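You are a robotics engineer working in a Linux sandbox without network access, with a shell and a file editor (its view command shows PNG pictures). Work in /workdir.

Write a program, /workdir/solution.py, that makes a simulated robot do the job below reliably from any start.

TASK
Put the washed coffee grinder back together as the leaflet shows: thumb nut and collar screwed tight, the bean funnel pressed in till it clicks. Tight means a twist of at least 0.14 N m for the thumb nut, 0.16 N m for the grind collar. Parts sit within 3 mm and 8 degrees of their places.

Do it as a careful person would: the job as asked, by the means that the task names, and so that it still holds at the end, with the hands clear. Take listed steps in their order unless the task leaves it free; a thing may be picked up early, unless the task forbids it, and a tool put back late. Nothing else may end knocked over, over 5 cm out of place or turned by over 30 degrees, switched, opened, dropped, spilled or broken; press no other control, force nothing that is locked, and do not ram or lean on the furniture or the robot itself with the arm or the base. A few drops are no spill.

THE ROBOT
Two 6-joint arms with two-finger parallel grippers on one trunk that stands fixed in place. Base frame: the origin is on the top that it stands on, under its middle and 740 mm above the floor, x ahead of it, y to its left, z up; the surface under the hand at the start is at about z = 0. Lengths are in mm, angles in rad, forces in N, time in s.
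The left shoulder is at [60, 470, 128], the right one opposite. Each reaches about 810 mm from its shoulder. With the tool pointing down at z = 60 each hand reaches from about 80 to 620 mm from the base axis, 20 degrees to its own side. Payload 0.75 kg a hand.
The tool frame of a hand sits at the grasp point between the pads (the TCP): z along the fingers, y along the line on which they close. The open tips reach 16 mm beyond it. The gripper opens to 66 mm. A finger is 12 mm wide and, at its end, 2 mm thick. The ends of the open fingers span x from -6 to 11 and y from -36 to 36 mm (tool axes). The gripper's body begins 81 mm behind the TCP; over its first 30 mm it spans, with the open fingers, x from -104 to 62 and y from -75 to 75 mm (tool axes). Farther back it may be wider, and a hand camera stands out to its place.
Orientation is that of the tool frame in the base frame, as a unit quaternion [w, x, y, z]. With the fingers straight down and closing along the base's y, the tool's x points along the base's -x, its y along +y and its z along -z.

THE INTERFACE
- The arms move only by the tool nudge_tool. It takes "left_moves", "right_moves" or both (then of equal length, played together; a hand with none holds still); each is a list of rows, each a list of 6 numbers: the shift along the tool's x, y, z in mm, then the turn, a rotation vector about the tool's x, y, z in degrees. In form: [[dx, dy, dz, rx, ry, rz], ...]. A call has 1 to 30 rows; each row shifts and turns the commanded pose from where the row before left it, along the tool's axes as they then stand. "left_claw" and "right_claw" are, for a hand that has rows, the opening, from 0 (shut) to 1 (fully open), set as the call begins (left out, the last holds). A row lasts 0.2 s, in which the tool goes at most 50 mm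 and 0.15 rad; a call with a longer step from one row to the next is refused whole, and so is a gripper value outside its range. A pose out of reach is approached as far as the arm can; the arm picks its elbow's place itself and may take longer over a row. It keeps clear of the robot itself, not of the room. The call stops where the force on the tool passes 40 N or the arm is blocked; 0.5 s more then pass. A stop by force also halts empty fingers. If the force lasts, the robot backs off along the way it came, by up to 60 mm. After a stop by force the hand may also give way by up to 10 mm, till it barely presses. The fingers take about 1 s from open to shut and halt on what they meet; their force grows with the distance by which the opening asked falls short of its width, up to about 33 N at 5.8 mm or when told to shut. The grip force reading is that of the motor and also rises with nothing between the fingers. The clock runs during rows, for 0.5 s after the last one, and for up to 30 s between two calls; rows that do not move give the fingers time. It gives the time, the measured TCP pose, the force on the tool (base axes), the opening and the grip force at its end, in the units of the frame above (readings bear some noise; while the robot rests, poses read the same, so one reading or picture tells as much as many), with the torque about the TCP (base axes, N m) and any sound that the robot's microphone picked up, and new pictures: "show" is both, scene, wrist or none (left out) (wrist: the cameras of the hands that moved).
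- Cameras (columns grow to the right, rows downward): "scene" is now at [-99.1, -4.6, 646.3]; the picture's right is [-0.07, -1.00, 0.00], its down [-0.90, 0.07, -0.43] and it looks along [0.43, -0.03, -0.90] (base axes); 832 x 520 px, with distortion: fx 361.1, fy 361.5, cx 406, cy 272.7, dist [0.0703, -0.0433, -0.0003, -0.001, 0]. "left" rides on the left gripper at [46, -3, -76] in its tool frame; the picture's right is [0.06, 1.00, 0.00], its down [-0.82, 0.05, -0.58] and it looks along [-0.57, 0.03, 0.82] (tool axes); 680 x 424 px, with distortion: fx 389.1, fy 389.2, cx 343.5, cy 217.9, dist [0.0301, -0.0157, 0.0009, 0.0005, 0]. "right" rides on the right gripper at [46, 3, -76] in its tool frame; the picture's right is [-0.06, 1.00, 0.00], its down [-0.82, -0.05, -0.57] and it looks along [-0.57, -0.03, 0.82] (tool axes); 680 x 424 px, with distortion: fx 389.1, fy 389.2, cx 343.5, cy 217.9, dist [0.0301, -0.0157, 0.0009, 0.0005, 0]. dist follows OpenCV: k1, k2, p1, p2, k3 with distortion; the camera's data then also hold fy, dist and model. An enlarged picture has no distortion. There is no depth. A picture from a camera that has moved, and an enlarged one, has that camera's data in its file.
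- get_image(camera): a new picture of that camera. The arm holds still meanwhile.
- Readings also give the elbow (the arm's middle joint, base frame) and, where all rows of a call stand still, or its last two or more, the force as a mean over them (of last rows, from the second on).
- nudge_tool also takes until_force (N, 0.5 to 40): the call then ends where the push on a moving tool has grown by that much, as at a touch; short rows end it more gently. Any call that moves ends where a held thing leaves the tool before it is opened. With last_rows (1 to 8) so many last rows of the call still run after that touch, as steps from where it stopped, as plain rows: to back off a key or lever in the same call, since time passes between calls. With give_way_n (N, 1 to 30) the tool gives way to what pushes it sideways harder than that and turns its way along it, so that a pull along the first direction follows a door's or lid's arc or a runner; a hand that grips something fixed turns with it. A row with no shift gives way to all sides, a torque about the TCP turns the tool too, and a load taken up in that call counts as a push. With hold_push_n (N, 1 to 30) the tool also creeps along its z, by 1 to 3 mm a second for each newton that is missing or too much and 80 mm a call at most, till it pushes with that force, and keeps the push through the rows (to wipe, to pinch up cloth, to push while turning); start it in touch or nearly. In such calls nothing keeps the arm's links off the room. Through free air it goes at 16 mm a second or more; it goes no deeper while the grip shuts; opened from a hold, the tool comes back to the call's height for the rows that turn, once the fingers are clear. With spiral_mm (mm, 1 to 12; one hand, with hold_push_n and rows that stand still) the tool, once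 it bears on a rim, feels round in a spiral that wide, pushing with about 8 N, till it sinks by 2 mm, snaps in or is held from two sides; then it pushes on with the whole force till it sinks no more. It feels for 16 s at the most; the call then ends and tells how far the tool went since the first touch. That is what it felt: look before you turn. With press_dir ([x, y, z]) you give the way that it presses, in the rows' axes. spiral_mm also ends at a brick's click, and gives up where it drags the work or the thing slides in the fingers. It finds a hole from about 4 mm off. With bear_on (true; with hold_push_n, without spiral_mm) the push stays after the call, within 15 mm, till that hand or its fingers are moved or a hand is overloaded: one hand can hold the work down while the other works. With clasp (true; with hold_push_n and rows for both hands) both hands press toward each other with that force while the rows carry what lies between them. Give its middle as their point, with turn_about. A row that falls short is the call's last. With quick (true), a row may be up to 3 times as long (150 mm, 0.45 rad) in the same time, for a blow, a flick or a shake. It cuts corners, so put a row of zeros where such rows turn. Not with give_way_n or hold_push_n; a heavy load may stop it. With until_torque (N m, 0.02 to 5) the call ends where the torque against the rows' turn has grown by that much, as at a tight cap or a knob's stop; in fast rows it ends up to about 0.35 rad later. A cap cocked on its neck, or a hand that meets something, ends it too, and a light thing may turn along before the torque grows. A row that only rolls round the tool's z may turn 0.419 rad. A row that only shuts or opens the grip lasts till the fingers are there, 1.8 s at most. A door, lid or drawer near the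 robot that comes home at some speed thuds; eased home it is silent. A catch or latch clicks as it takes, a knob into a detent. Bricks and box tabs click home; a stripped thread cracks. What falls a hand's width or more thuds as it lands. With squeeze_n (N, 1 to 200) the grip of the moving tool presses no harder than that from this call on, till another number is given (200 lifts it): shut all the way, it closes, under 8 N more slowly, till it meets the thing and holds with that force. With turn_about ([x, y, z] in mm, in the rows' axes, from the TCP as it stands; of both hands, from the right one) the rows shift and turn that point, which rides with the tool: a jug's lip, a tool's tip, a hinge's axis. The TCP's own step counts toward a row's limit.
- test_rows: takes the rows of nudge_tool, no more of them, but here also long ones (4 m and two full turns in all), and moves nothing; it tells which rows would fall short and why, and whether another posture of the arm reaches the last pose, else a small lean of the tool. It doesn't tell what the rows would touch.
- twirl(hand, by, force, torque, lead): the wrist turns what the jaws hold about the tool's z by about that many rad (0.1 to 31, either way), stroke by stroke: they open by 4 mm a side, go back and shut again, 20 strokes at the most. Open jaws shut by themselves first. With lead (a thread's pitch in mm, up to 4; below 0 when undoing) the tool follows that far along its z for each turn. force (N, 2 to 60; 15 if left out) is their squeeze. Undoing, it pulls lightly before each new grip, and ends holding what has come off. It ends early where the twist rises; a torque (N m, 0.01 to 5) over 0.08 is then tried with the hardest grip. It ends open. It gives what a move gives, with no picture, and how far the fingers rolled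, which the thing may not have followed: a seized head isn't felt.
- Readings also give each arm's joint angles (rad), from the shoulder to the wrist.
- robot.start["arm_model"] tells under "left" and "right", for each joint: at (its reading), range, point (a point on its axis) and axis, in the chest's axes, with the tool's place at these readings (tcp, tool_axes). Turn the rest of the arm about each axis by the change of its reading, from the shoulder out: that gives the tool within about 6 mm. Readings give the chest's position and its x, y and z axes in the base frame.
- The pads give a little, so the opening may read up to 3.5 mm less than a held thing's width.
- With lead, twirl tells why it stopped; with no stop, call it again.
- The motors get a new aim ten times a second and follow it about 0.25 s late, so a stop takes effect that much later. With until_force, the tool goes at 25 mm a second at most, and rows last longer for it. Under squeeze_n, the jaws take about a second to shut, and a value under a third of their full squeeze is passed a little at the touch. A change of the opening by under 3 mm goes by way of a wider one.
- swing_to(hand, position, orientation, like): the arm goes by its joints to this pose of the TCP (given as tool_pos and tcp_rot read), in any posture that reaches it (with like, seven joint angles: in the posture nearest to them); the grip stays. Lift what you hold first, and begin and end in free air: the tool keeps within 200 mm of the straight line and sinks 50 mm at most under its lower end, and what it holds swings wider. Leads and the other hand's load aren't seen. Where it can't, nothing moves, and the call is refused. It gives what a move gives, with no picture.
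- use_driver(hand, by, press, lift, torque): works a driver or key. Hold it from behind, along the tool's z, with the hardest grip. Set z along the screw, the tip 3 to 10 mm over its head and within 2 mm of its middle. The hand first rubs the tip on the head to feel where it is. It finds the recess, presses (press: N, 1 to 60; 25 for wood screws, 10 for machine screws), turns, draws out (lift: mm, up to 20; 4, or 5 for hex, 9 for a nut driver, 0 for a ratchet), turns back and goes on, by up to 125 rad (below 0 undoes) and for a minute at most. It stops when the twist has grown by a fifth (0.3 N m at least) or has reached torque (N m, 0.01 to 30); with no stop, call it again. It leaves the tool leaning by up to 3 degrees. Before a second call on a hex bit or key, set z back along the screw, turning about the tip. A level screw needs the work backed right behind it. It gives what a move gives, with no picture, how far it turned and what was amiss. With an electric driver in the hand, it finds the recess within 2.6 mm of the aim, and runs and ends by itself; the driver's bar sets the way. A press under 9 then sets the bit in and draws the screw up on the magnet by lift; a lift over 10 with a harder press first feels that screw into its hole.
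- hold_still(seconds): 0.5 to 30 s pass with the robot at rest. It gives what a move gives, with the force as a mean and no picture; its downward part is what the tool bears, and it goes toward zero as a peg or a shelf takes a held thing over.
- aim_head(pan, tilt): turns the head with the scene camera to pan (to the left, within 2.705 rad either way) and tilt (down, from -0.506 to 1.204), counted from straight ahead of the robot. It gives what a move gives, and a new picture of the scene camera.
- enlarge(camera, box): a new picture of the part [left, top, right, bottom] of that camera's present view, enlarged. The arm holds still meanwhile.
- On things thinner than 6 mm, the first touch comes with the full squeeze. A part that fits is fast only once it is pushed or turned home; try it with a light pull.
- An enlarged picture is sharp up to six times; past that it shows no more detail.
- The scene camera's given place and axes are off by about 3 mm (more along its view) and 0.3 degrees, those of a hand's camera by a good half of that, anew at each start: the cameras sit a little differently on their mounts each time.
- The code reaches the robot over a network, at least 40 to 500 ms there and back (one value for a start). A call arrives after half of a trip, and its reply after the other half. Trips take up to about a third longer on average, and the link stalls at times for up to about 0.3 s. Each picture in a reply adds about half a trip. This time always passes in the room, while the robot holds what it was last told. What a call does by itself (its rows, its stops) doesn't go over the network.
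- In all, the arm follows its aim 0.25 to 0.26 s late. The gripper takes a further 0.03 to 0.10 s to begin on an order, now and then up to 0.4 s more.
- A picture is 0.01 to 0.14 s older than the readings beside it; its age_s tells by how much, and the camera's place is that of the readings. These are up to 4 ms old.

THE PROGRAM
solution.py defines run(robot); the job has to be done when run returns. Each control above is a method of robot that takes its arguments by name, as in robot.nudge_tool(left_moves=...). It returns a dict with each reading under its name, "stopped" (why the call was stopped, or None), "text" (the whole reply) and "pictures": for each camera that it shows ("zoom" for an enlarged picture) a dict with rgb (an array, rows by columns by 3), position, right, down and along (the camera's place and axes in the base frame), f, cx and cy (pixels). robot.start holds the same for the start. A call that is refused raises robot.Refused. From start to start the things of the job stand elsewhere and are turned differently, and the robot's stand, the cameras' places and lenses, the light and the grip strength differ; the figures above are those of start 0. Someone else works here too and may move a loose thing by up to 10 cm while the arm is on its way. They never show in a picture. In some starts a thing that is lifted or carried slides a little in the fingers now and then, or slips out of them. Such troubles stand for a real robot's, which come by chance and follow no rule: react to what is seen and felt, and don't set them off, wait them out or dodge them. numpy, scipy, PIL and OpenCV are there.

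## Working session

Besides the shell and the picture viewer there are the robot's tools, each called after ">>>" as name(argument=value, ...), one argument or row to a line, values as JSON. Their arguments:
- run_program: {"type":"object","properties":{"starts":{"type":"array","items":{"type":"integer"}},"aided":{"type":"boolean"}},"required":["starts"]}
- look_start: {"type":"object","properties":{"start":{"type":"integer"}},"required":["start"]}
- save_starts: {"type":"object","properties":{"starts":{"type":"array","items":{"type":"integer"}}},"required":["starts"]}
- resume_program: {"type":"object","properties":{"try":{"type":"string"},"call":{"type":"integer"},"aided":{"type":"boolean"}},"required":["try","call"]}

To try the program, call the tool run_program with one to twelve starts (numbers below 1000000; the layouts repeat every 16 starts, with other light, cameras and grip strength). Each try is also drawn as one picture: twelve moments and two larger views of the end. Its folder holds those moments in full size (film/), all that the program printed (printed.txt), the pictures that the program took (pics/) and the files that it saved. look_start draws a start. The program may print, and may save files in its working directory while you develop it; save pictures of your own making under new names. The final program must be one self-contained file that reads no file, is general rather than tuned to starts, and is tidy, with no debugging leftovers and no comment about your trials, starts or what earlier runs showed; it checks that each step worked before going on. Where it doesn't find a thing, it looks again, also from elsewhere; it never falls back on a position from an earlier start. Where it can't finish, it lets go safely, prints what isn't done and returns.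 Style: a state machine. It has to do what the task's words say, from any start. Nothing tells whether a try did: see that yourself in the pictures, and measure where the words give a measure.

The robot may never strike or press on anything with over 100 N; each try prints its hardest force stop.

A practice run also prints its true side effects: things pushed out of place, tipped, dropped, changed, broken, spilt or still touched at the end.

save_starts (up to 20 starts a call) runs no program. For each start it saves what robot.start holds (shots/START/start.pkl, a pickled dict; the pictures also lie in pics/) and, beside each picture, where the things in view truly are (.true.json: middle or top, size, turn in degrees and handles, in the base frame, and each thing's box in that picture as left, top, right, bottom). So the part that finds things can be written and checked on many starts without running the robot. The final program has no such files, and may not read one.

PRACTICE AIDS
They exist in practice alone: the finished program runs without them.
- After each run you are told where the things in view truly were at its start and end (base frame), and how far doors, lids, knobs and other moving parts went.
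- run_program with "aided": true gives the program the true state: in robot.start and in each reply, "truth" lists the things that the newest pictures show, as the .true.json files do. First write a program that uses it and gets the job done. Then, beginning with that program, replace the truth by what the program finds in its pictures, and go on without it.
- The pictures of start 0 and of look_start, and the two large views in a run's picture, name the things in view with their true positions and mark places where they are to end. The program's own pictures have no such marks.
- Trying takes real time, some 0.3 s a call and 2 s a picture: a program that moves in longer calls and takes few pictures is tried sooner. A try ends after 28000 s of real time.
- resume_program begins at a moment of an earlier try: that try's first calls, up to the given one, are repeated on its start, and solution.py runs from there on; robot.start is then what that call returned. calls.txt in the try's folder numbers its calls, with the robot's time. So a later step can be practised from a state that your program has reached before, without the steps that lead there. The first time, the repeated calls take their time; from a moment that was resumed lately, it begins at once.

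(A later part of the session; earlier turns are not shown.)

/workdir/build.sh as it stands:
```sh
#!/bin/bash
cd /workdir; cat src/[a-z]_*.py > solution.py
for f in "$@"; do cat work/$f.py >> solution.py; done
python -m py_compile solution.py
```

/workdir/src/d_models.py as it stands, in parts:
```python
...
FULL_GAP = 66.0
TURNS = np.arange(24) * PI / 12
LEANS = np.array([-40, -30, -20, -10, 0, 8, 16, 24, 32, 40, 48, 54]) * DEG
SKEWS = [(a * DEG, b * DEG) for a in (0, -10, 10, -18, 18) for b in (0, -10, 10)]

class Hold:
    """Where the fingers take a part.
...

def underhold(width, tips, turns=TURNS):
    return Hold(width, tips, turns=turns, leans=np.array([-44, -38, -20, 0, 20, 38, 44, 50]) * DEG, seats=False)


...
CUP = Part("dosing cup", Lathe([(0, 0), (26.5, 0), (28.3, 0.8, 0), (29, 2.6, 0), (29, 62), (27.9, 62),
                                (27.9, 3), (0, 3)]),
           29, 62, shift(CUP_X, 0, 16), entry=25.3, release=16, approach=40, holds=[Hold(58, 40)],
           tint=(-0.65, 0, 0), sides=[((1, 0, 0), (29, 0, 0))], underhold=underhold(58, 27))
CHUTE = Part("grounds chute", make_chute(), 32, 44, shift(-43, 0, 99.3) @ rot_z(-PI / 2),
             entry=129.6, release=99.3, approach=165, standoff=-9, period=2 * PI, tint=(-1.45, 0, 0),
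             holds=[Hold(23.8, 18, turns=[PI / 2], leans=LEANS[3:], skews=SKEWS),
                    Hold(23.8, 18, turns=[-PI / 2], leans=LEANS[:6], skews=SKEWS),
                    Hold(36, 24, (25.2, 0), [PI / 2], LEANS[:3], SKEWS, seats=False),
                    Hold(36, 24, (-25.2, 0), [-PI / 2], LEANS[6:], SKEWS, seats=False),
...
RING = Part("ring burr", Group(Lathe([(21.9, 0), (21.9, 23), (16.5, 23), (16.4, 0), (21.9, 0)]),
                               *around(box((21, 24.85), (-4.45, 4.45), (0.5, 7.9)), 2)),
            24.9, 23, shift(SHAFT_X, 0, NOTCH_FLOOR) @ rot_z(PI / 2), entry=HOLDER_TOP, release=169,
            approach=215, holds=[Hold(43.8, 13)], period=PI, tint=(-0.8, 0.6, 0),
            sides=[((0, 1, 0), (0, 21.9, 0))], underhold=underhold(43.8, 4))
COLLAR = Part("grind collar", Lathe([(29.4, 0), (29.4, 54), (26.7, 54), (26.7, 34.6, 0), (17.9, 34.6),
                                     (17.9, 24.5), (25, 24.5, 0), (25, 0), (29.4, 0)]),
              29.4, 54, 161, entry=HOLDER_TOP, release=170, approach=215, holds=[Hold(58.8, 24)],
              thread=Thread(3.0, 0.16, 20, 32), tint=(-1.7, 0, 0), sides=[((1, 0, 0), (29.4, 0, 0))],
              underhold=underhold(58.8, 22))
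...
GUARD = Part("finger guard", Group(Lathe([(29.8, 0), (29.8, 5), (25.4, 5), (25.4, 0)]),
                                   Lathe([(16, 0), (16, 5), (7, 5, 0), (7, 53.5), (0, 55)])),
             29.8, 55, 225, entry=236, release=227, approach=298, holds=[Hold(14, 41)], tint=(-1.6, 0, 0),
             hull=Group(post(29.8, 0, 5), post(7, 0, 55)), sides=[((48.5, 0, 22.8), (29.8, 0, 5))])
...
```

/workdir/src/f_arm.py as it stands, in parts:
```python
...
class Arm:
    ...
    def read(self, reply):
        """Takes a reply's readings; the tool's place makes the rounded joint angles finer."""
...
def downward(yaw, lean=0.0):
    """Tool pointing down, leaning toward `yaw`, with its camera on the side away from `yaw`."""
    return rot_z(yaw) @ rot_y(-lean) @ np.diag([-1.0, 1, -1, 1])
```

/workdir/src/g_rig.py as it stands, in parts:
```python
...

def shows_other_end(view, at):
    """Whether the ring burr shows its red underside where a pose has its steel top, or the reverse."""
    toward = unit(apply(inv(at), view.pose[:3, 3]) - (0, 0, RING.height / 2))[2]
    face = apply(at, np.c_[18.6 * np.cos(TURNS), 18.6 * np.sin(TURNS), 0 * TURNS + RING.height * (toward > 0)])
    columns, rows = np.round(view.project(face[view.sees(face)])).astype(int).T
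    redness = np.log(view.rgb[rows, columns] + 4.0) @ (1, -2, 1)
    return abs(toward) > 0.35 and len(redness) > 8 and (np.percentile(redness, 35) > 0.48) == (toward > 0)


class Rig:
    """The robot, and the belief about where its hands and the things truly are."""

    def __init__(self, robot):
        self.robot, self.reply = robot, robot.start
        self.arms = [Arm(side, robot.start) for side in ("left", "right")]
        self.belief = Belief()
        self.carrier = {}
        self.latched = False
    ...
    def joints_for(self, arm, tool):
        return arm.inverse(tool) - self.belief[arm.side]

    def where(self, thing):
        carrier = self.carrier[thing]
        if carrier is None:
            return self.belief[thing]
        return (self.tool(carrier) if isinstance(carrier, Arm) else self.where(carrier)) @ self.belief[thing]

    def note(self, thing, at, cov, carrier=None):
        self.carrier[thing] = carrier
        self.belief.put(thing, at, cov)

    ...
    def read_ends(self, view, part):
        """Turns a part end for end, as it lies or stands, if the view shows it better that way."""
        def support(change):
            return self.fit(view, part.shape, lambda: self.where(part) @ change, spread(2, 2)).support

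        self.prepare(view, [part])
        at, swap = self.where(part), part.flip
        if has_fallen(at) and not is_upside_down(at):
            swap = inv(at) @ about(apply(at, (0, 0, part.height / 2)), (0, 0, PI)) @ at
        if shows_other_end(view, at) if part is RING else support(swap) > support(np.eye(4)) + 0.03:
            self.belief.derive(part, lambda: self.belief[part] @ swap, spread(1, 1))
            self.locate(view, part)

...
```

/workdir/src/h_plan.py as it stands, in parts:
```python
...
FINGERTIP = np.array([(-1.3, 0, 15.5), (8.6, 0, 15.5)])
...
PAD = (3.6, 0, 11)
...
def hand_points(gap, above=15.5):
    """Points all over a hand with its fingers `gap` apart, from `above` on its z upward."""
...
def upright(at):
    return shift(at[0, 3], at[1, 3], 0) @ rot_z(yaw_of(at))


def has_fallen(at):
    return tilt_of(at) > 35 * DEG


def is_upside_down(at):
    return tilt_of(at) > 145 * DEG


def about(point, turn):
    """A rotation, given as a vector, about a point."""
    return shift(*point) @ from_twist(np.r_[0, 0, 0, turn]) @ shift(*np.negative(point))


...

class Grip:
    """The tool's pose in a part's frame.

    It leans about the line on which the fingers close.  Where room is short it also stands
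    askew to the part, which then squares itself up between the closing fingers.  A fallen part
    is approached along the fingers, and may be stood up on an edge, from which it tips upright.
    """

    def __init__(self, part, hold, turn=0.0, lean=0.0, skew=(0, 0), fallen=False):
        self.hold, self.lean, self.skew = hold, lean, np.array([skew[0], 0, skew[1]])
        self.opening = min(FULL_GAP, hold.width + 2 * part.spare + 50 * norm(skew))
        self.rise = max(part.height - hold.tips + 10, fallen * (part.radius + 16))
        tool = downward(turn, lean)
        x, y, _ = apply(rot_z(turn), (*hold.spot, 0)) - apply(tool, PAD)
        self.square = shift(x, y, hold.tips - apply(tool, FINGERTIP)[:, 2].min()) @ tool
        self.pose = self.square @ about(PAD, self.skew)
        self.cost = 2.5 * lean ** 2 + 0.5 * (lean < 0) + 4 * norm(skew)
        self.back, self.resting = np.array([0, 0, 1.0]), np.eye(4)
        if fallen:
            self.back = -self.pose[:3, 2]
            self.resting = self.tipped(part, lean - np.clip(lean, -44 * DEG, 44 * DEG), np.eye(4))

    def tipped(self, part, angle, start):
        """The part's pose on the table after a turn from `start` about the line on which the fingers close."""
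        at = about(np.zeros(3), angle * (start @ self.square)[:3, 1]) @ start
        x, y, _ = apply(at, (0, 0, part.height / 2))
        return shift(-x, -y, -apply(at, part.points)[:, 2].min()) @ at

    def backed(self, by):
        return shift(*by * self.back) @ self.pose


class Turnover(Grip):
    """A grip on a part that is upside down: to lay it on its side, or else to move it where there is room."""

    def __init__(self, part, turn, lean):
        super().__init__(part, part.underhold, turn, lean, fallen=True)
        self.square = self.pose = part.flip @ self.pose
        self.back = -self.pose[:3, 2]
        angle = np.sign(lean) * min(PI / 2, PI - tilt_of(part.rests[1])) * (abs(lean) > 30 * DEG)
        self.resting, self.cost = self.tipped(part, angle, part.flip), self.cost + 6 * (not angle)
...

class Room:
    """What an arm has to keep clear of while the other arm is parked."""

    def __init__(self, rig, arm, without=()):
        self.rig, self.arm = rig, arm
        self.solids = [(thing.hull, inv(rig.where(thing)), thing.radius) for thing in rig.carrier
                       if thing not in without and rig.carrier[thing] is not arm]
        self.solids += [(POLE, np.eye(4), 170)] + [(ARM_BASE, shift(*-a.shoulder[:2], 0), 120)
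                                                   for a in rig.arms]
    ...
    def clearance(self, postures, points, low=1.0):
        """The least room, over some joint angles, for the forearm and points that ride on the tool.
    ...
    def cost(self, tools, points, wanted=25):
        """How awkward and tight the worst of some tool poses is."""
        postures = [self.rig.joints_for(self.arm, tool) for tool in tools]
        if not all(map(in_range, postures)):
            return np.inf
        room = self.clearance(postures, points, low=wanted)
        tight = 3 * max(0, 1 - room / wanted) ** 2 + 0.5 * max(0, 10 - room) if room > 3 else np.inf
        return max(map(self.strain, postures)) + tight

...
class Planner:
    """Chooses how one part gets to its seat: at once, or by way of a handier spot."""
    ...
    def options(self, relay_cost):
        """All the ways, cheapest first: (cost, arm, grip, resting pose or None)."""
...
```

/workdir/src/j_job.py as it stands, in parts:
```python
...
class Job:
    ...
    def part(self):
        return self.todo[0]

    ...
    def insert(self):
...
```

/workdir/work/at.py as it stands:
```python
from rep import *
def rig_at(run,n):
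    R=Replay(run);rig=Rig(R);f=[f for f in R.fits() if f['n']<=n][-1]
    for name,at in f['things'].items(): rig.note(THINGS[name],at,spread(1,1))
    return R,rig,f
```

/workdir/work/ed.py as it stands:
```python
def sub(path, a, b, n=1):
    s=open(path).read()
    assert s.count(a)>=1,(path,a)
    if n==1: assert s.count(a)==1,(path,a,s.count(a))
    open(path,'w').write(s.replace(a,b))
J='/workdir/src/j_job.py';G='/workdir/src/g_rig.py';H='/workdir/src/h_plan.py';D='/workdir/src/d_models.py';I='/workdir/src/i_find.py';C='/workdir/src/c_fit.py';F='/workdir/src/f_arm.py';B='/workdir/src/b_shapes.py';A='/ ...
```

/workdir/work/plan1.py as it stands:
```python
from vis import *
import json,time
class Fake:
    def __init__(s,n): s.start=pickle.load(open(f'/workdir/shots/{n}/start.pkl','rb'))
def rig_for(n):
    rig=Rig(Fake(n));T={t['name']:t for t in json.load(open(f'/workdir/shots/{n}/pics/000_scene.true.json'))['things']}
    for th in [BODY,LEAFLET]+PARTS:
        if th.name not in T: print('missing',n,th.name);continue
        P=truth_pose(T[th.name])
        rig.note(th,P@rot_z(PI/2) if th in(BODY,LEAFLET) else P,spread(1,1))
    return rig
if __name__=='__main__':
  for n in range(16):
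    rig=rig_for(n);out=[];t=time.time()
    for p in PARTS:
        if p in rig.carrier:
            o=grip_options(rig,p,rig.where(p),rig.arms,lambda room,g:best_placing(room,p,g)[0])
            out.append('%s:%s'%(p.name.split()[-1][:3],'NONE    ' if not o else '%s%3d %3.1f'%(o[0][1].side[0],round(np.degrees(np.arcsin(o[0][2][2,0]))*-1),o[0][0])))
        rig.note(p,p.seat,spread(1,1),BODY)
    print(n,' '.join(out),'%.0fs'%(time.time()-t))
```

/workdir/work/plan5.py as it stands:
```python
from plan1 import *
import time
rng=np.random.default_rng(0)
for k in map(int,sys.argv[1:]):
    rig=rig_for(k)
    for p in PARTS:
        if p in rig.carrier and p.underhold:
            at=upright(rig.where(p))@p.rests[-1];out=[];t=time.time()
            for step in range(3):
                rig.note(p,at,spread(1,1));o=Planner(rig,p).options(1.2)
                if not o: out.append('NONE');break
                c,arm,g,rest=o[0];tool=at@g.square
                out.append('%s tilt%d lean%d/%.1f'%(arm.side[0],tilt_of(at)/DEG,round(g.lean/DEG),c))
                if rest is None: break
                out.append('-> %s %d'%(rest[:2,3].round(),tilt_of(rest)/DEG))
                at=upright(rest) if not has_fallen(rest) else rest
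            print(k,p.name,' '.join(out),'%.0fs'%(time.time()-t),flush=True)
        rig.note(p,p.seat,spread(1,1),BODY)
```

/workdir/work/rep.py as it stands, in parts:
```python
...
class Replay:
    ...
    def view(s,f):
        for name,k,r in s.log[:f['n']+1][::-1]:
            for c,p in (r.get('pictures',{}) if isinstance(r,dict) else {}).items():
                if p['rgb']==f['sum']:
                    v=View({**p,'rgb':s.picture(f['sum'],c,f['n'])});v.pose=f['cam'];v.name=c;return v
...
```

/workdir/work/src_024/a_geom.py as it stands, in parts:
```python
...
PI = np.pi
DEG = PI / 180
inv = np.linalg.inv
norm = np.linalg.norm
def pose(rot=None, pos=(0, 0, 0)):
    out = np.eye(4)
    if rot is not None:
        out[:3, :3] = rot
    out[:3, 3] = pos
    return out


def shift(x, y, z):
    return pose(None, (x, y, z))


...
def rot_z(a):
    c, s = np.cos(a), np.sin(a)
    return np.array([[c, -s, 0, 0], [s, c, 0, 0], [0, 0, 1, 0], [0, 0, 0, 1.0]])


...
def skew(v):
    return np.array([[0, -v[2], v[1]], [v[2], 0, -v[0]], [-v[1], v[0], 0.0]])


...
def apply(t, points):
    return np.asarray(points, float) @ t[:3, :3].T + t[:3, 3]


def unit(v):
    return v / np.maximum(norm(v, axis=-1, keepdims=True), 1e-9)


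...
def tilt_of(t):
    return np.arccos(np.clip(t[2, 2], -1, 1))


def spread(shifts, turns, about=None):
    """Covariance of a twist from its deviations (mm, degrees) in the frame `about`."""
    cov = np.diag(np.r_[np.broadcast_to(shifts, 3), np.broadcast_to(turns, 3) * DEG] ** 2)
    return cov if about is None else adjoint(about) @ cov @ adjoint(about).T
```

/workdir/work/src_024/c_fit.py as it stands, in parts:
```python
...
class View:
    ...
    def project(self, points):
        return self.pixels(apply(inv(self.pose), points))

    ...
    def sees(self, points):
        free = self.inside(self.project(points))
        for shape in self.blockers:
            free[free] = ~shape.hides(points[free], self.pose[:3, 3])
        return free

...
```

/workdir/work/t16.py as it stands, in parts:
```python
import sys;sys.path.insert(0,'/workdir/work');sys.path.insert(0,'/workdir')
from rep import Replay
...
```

```bash
cd /workdir && cat > /tmp/e5.py <<'E'
import sys,re;sys.path.insert(0,'/workdir/work')
from ed import *
s=open(G).read()
a=s.index('def shows_other_end');b=s.index('class Rig:')
s=s[:a]+'''def colours_along(view, at, radius, z, angles):
    """Log colours of what a view shows of an arc about the axis of a pose."""
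    points = apply(at, np.c_[radius * np.cos(angles), radius * np.sin(angles), 0 * angles + z])
    columns, rows = np.round(view.project(points[view.sees(points)])).astype(int).T
    return np.log(view.rgb[rows, columns] + 6.0)


def underside_mark(view, part, at):
    """Above 0 if a view shows the ring burr's red face or the collar's scale where a pose has it; below 0 if not."""
    eye = apply(inv(at), view.pose[:3, 3])
    if part is RING:
        redness = colours_along(view, at, 18.6, 0, TURNS) @ (1, -2, 1)
        return np.percentile(redness, 35) - 0.46 if unit(eye)[2] < -0.3 and len(redness) > 8 else 0.0
    shades = colours_along(view, at, part.radius, 6, np.arctan2(eye[1], eye[0]) + np.arange(-45, 45) * DEG).mean(1)
    in_sight = norm(eye[:2]) - part.radius > 0.2 * norm(eye) and len(shades) > 40
    return np.percentile(shades[3:-3] - np.maximum(shades[:-6], shades[6:]), 90) - 0.23 if in_sight else 0.0


'''+s[b:]
open(G,'w').write(s)
sub(G,'''        def support(change):
            return self.fit''','''        def support(change):
            if part in (RING, COLLAR):
                return underside_mark(view, part, self.where(part) @ change)
            return self.fit''')
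sub(G,'''        if shows_other_end(view, at) if part is RING else support(swap) > support(np.eye(4)) + 0.03:
''','''        if support(swap) > support(np.eye(4)) + 0.03:
''')
sub(D,'(17.9, 24.5), (25, 24.5, 0), (25, 0), (29.4, 0)]','(17.9, 24.5), (26.7, 24.5, 0), (26.7, 0), (29.4, 0)]')
s=open(H).read()
a=s.index('class Grip:');b=s.index('class Room:')
s=s[:a]+'''class Grip:
    """The tool's pose in a part's frame.

    It leans about the line on which the fingers close.  Where room is short it also stands
    askew to the part, which then squares itself up between the closing fingers.
    resting: the part's pose on the table if it is put down again.
    """

    def __init__(self, part, hold, turn=0.0, lean=0.0, skew=(0, 0)):
        self.hold, self.lean, self.skew = hold, lean, np.array([skew[0], 0, skew[1]])
        self.opening = min(FULL_GAP, hold.width + 2 * part.spare + 50 * norm(skew))
        self.rise = part.height - hold.tips + 10
        tool = downward(turn, lean)
        x, y, _ = apply(rot_z(turn), (*hold.spot, 0)) - apply(tool, PAD)
        self.square = shift(x, y, hold.tips - apply(tool, FINGERTIP)[:, 2].min()) @ tool
        self.pose = self.square @ about(PAD, self.skew)
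        self.cost = 2.5 * lean ** 2 + 0.5 * (lean < 0) + 4 * norm(skew)
        self.back, self.resting = np.array([0, 0, 1.0]), np.eye(4)

    def backed(self, by):
        return shift(*by * self.back) @ self.pose


class Righting(Grip):
    """A grip on a fallen part, which is approached along the fingers.

    A lying part is stood up, if need be on an edge from which it tips upright.  One that is
    upside down is laid on its side.  A grip that can do neither only moves it to where there is room.
    """

    def __init__(self, part, at, hold, turn, lean, skew):
        super().__init__(part, hold, turn, lean, skew)
        start, angle, turns_it = np.eye(4), lean - np.clip(lean, -44 * DEG, 44 * DEG), abs(lean) < 80 * DEG
        if is_upside_down(at):
            self.square, self.pose = part.flip @ self.square, part.flip @ self.pose
            start, turns_it = part.flip, abs(lean) > 30 * DEG
            angle = np.sign(lean) * min(PI / 2, PI - tilt_of(part.rests[1]))
        if not turns_it:
            start, angle, self.cost = at, 0.0, 8.0 + 4 * norm(skew)
        self.back, self.rise = -self.pose[:3, 2], max(self.rise, part.radius + 16)
        rest = about(np.zeros(3), angle * (start @ self.square)[:3, 1]) @ start
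        x, y, _ = apply(rest, (0, 0, part.height / 2))
        self.resting = shift(-x, -y, -apply(rest, part.points)[:, 2].min()) @ rest


def all_grips(part, at=np.eye(4)):
    """The grips for a part that rests at a pose."""
    if not has_fallen(at):
        return [Grip(part, hold, *way) for hold in part.holds
                for way in itertools.product(hold.turns, hold.leans, hold.skews)]
    holds, steep = ([part.underhold], []) if is_upside_down(at) else (part.holds, [*STEEP_LEANS, *-STEEP_LEANS])
    return [Righting(part, at, hold, *way) for hold in holds
            for way in itertools.product(hold.turns, [*hold.leans, *steep], hold.skews)]


'''+s[b:]
open(H,'w').write(s)
sub(D,'''SKEWS = [''','''STEEP_LEANS = np.array([60, 68, 76, 90, 105, 120]) * DEG
SKEWS = [''')
sub(H,'if room > 3 else np.inf','if room > 1.5 else np.inf')
sub(D,"def underhold(width, tips, turns=TURNS):\n    return Hold(width, tips, turns=turns, leans=np.array([-44, -38, -20, 0, 20, 38, 44, 50]) * DEG, seats=False)",
"def underhold(width, tips, turns=TURNS):\n    return Hold(width, tips, turns=turns, leans=np.array([-44, -38, -20, 0, 20, 38, 44, 50]) * DEG, seats=False)")
E
python /tmp/e5.py; ./build.sh; cat > work/t44.py <<'E'
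from at import *
import time
for run,n,p in(('025_start98',287,CHUTE),('025_start100',924,GUARD),('025_start107',99,CUP)):
    R,rig,f=rig_at(run,n)
    for step in range(3):
        t=time.time();at=rig.where(p);o=Planner(rig,p).options(1.2)
        if not o: print(run,'NONE');break
        c,arm,g,rest=o[0];print(run,p.name,arm.side,'tilt%d lean%d/%.1f'%(tilt_of(at)/DEG,round(g.lean/DEG),c),'room %.1f'%Room(rig,arm,[p]).clearance([rig.joints_for(arm,at@g.pose)],hand_points(g.opening),25),None if rest is None else (rest[:3,3].round(),round(tilt_of(rest)/DEG)),'%.0fs'%(time.time()-t))
        if rest is None: break
        rig.note(p,rest if has_fallen(rest) else upright(rest),spread(1,1))
E
python work/t44.py; python work/plan5.py 3
```

```text
025_start98 NONE
025_start100 finger guard right tilt115 lean120/7.2 room 18.2 (array([ 164., -220.,   29.]), 115) 1s
025_start100 finger guard right tilt115 lean120/7.0 room 28.8 (array([ 164., -220.,   29.]), 115) 1s
025_start100 finger guard right tilt115 lean120/7.0 room 28.8 (array([ 164., -220.,   29.]), 115) 1s
025_start107 dosing cup right tilt90 lean-120/6.1 room 13.7 (array([167., 101.,  29.]), 90) 2s
025_start107 dosing cup left tilt90 lean-76/4.8 room 11.6 (array([215.,  73.,  14.]), 32) 2s
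025_start107 dosing cup left tilt0 lean16/0.4 room 28.6 None 1s
3 dosing cup r tilt180 lean38/2.5 -> [ 293. -261.] 90 r tilt90 lean48/3.0 -> [ 309. -238.] 4 r tilt0 lean16/0.4 3s
3 grounds chute l tilt165 lean38/2.8 -> [209. 229.] 90 l tilt90 lean54/3.1 -> [187. 238.] 10 l tilt0 lean8/0.3 12s
3 cone burr l tilt180 lean38/2.0 -> [143. 232.] 107 l tilt107 lean-60/3.4 -> [153. 240.] 15 l tilt0 lean0/0.0 5s
3 ring burr l tilt180 lean0/8.7 -> [150. 240.] 180 l tilt180 lean-38/2.4 -> [139. 236.] 90 l tilt90 lean-40/2.8 -> [150. 240.] 0 7s
3 grind collar l tilt180 lean38/2.0 -> [133. 219.] 90 l tilt90 lean40/2.1 5s
3 bean funnel l tilt180 lean38/2.5 -> [154. 183.] 90 l tilt90 lean32/1.2 5s
```

```bash
cd /workdir && ls && wc -l src/* && cat build.sh
```

```text
__pycache__
build.sh
pics
runs
shots
solution.py
src
start0
work
    94 src/a_geom.py
   186 src/b_shapes.py
   242 src/c_fit.py
   232 src/d_models.py
    68 src/e_belief.py
   144 src/f_arm.py
   301 src/g_rig.py
   297 src/h_plan.py
   161 src/i_find.py
   638 src/j_job.py
  2363 total
#!/bin/bash
cd /workdir; cat src/[a-z]_*.py > solution.py
for f in "$@"; do cat work/$f.py >> solution.py; done
python -m py_compile solution.py
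```

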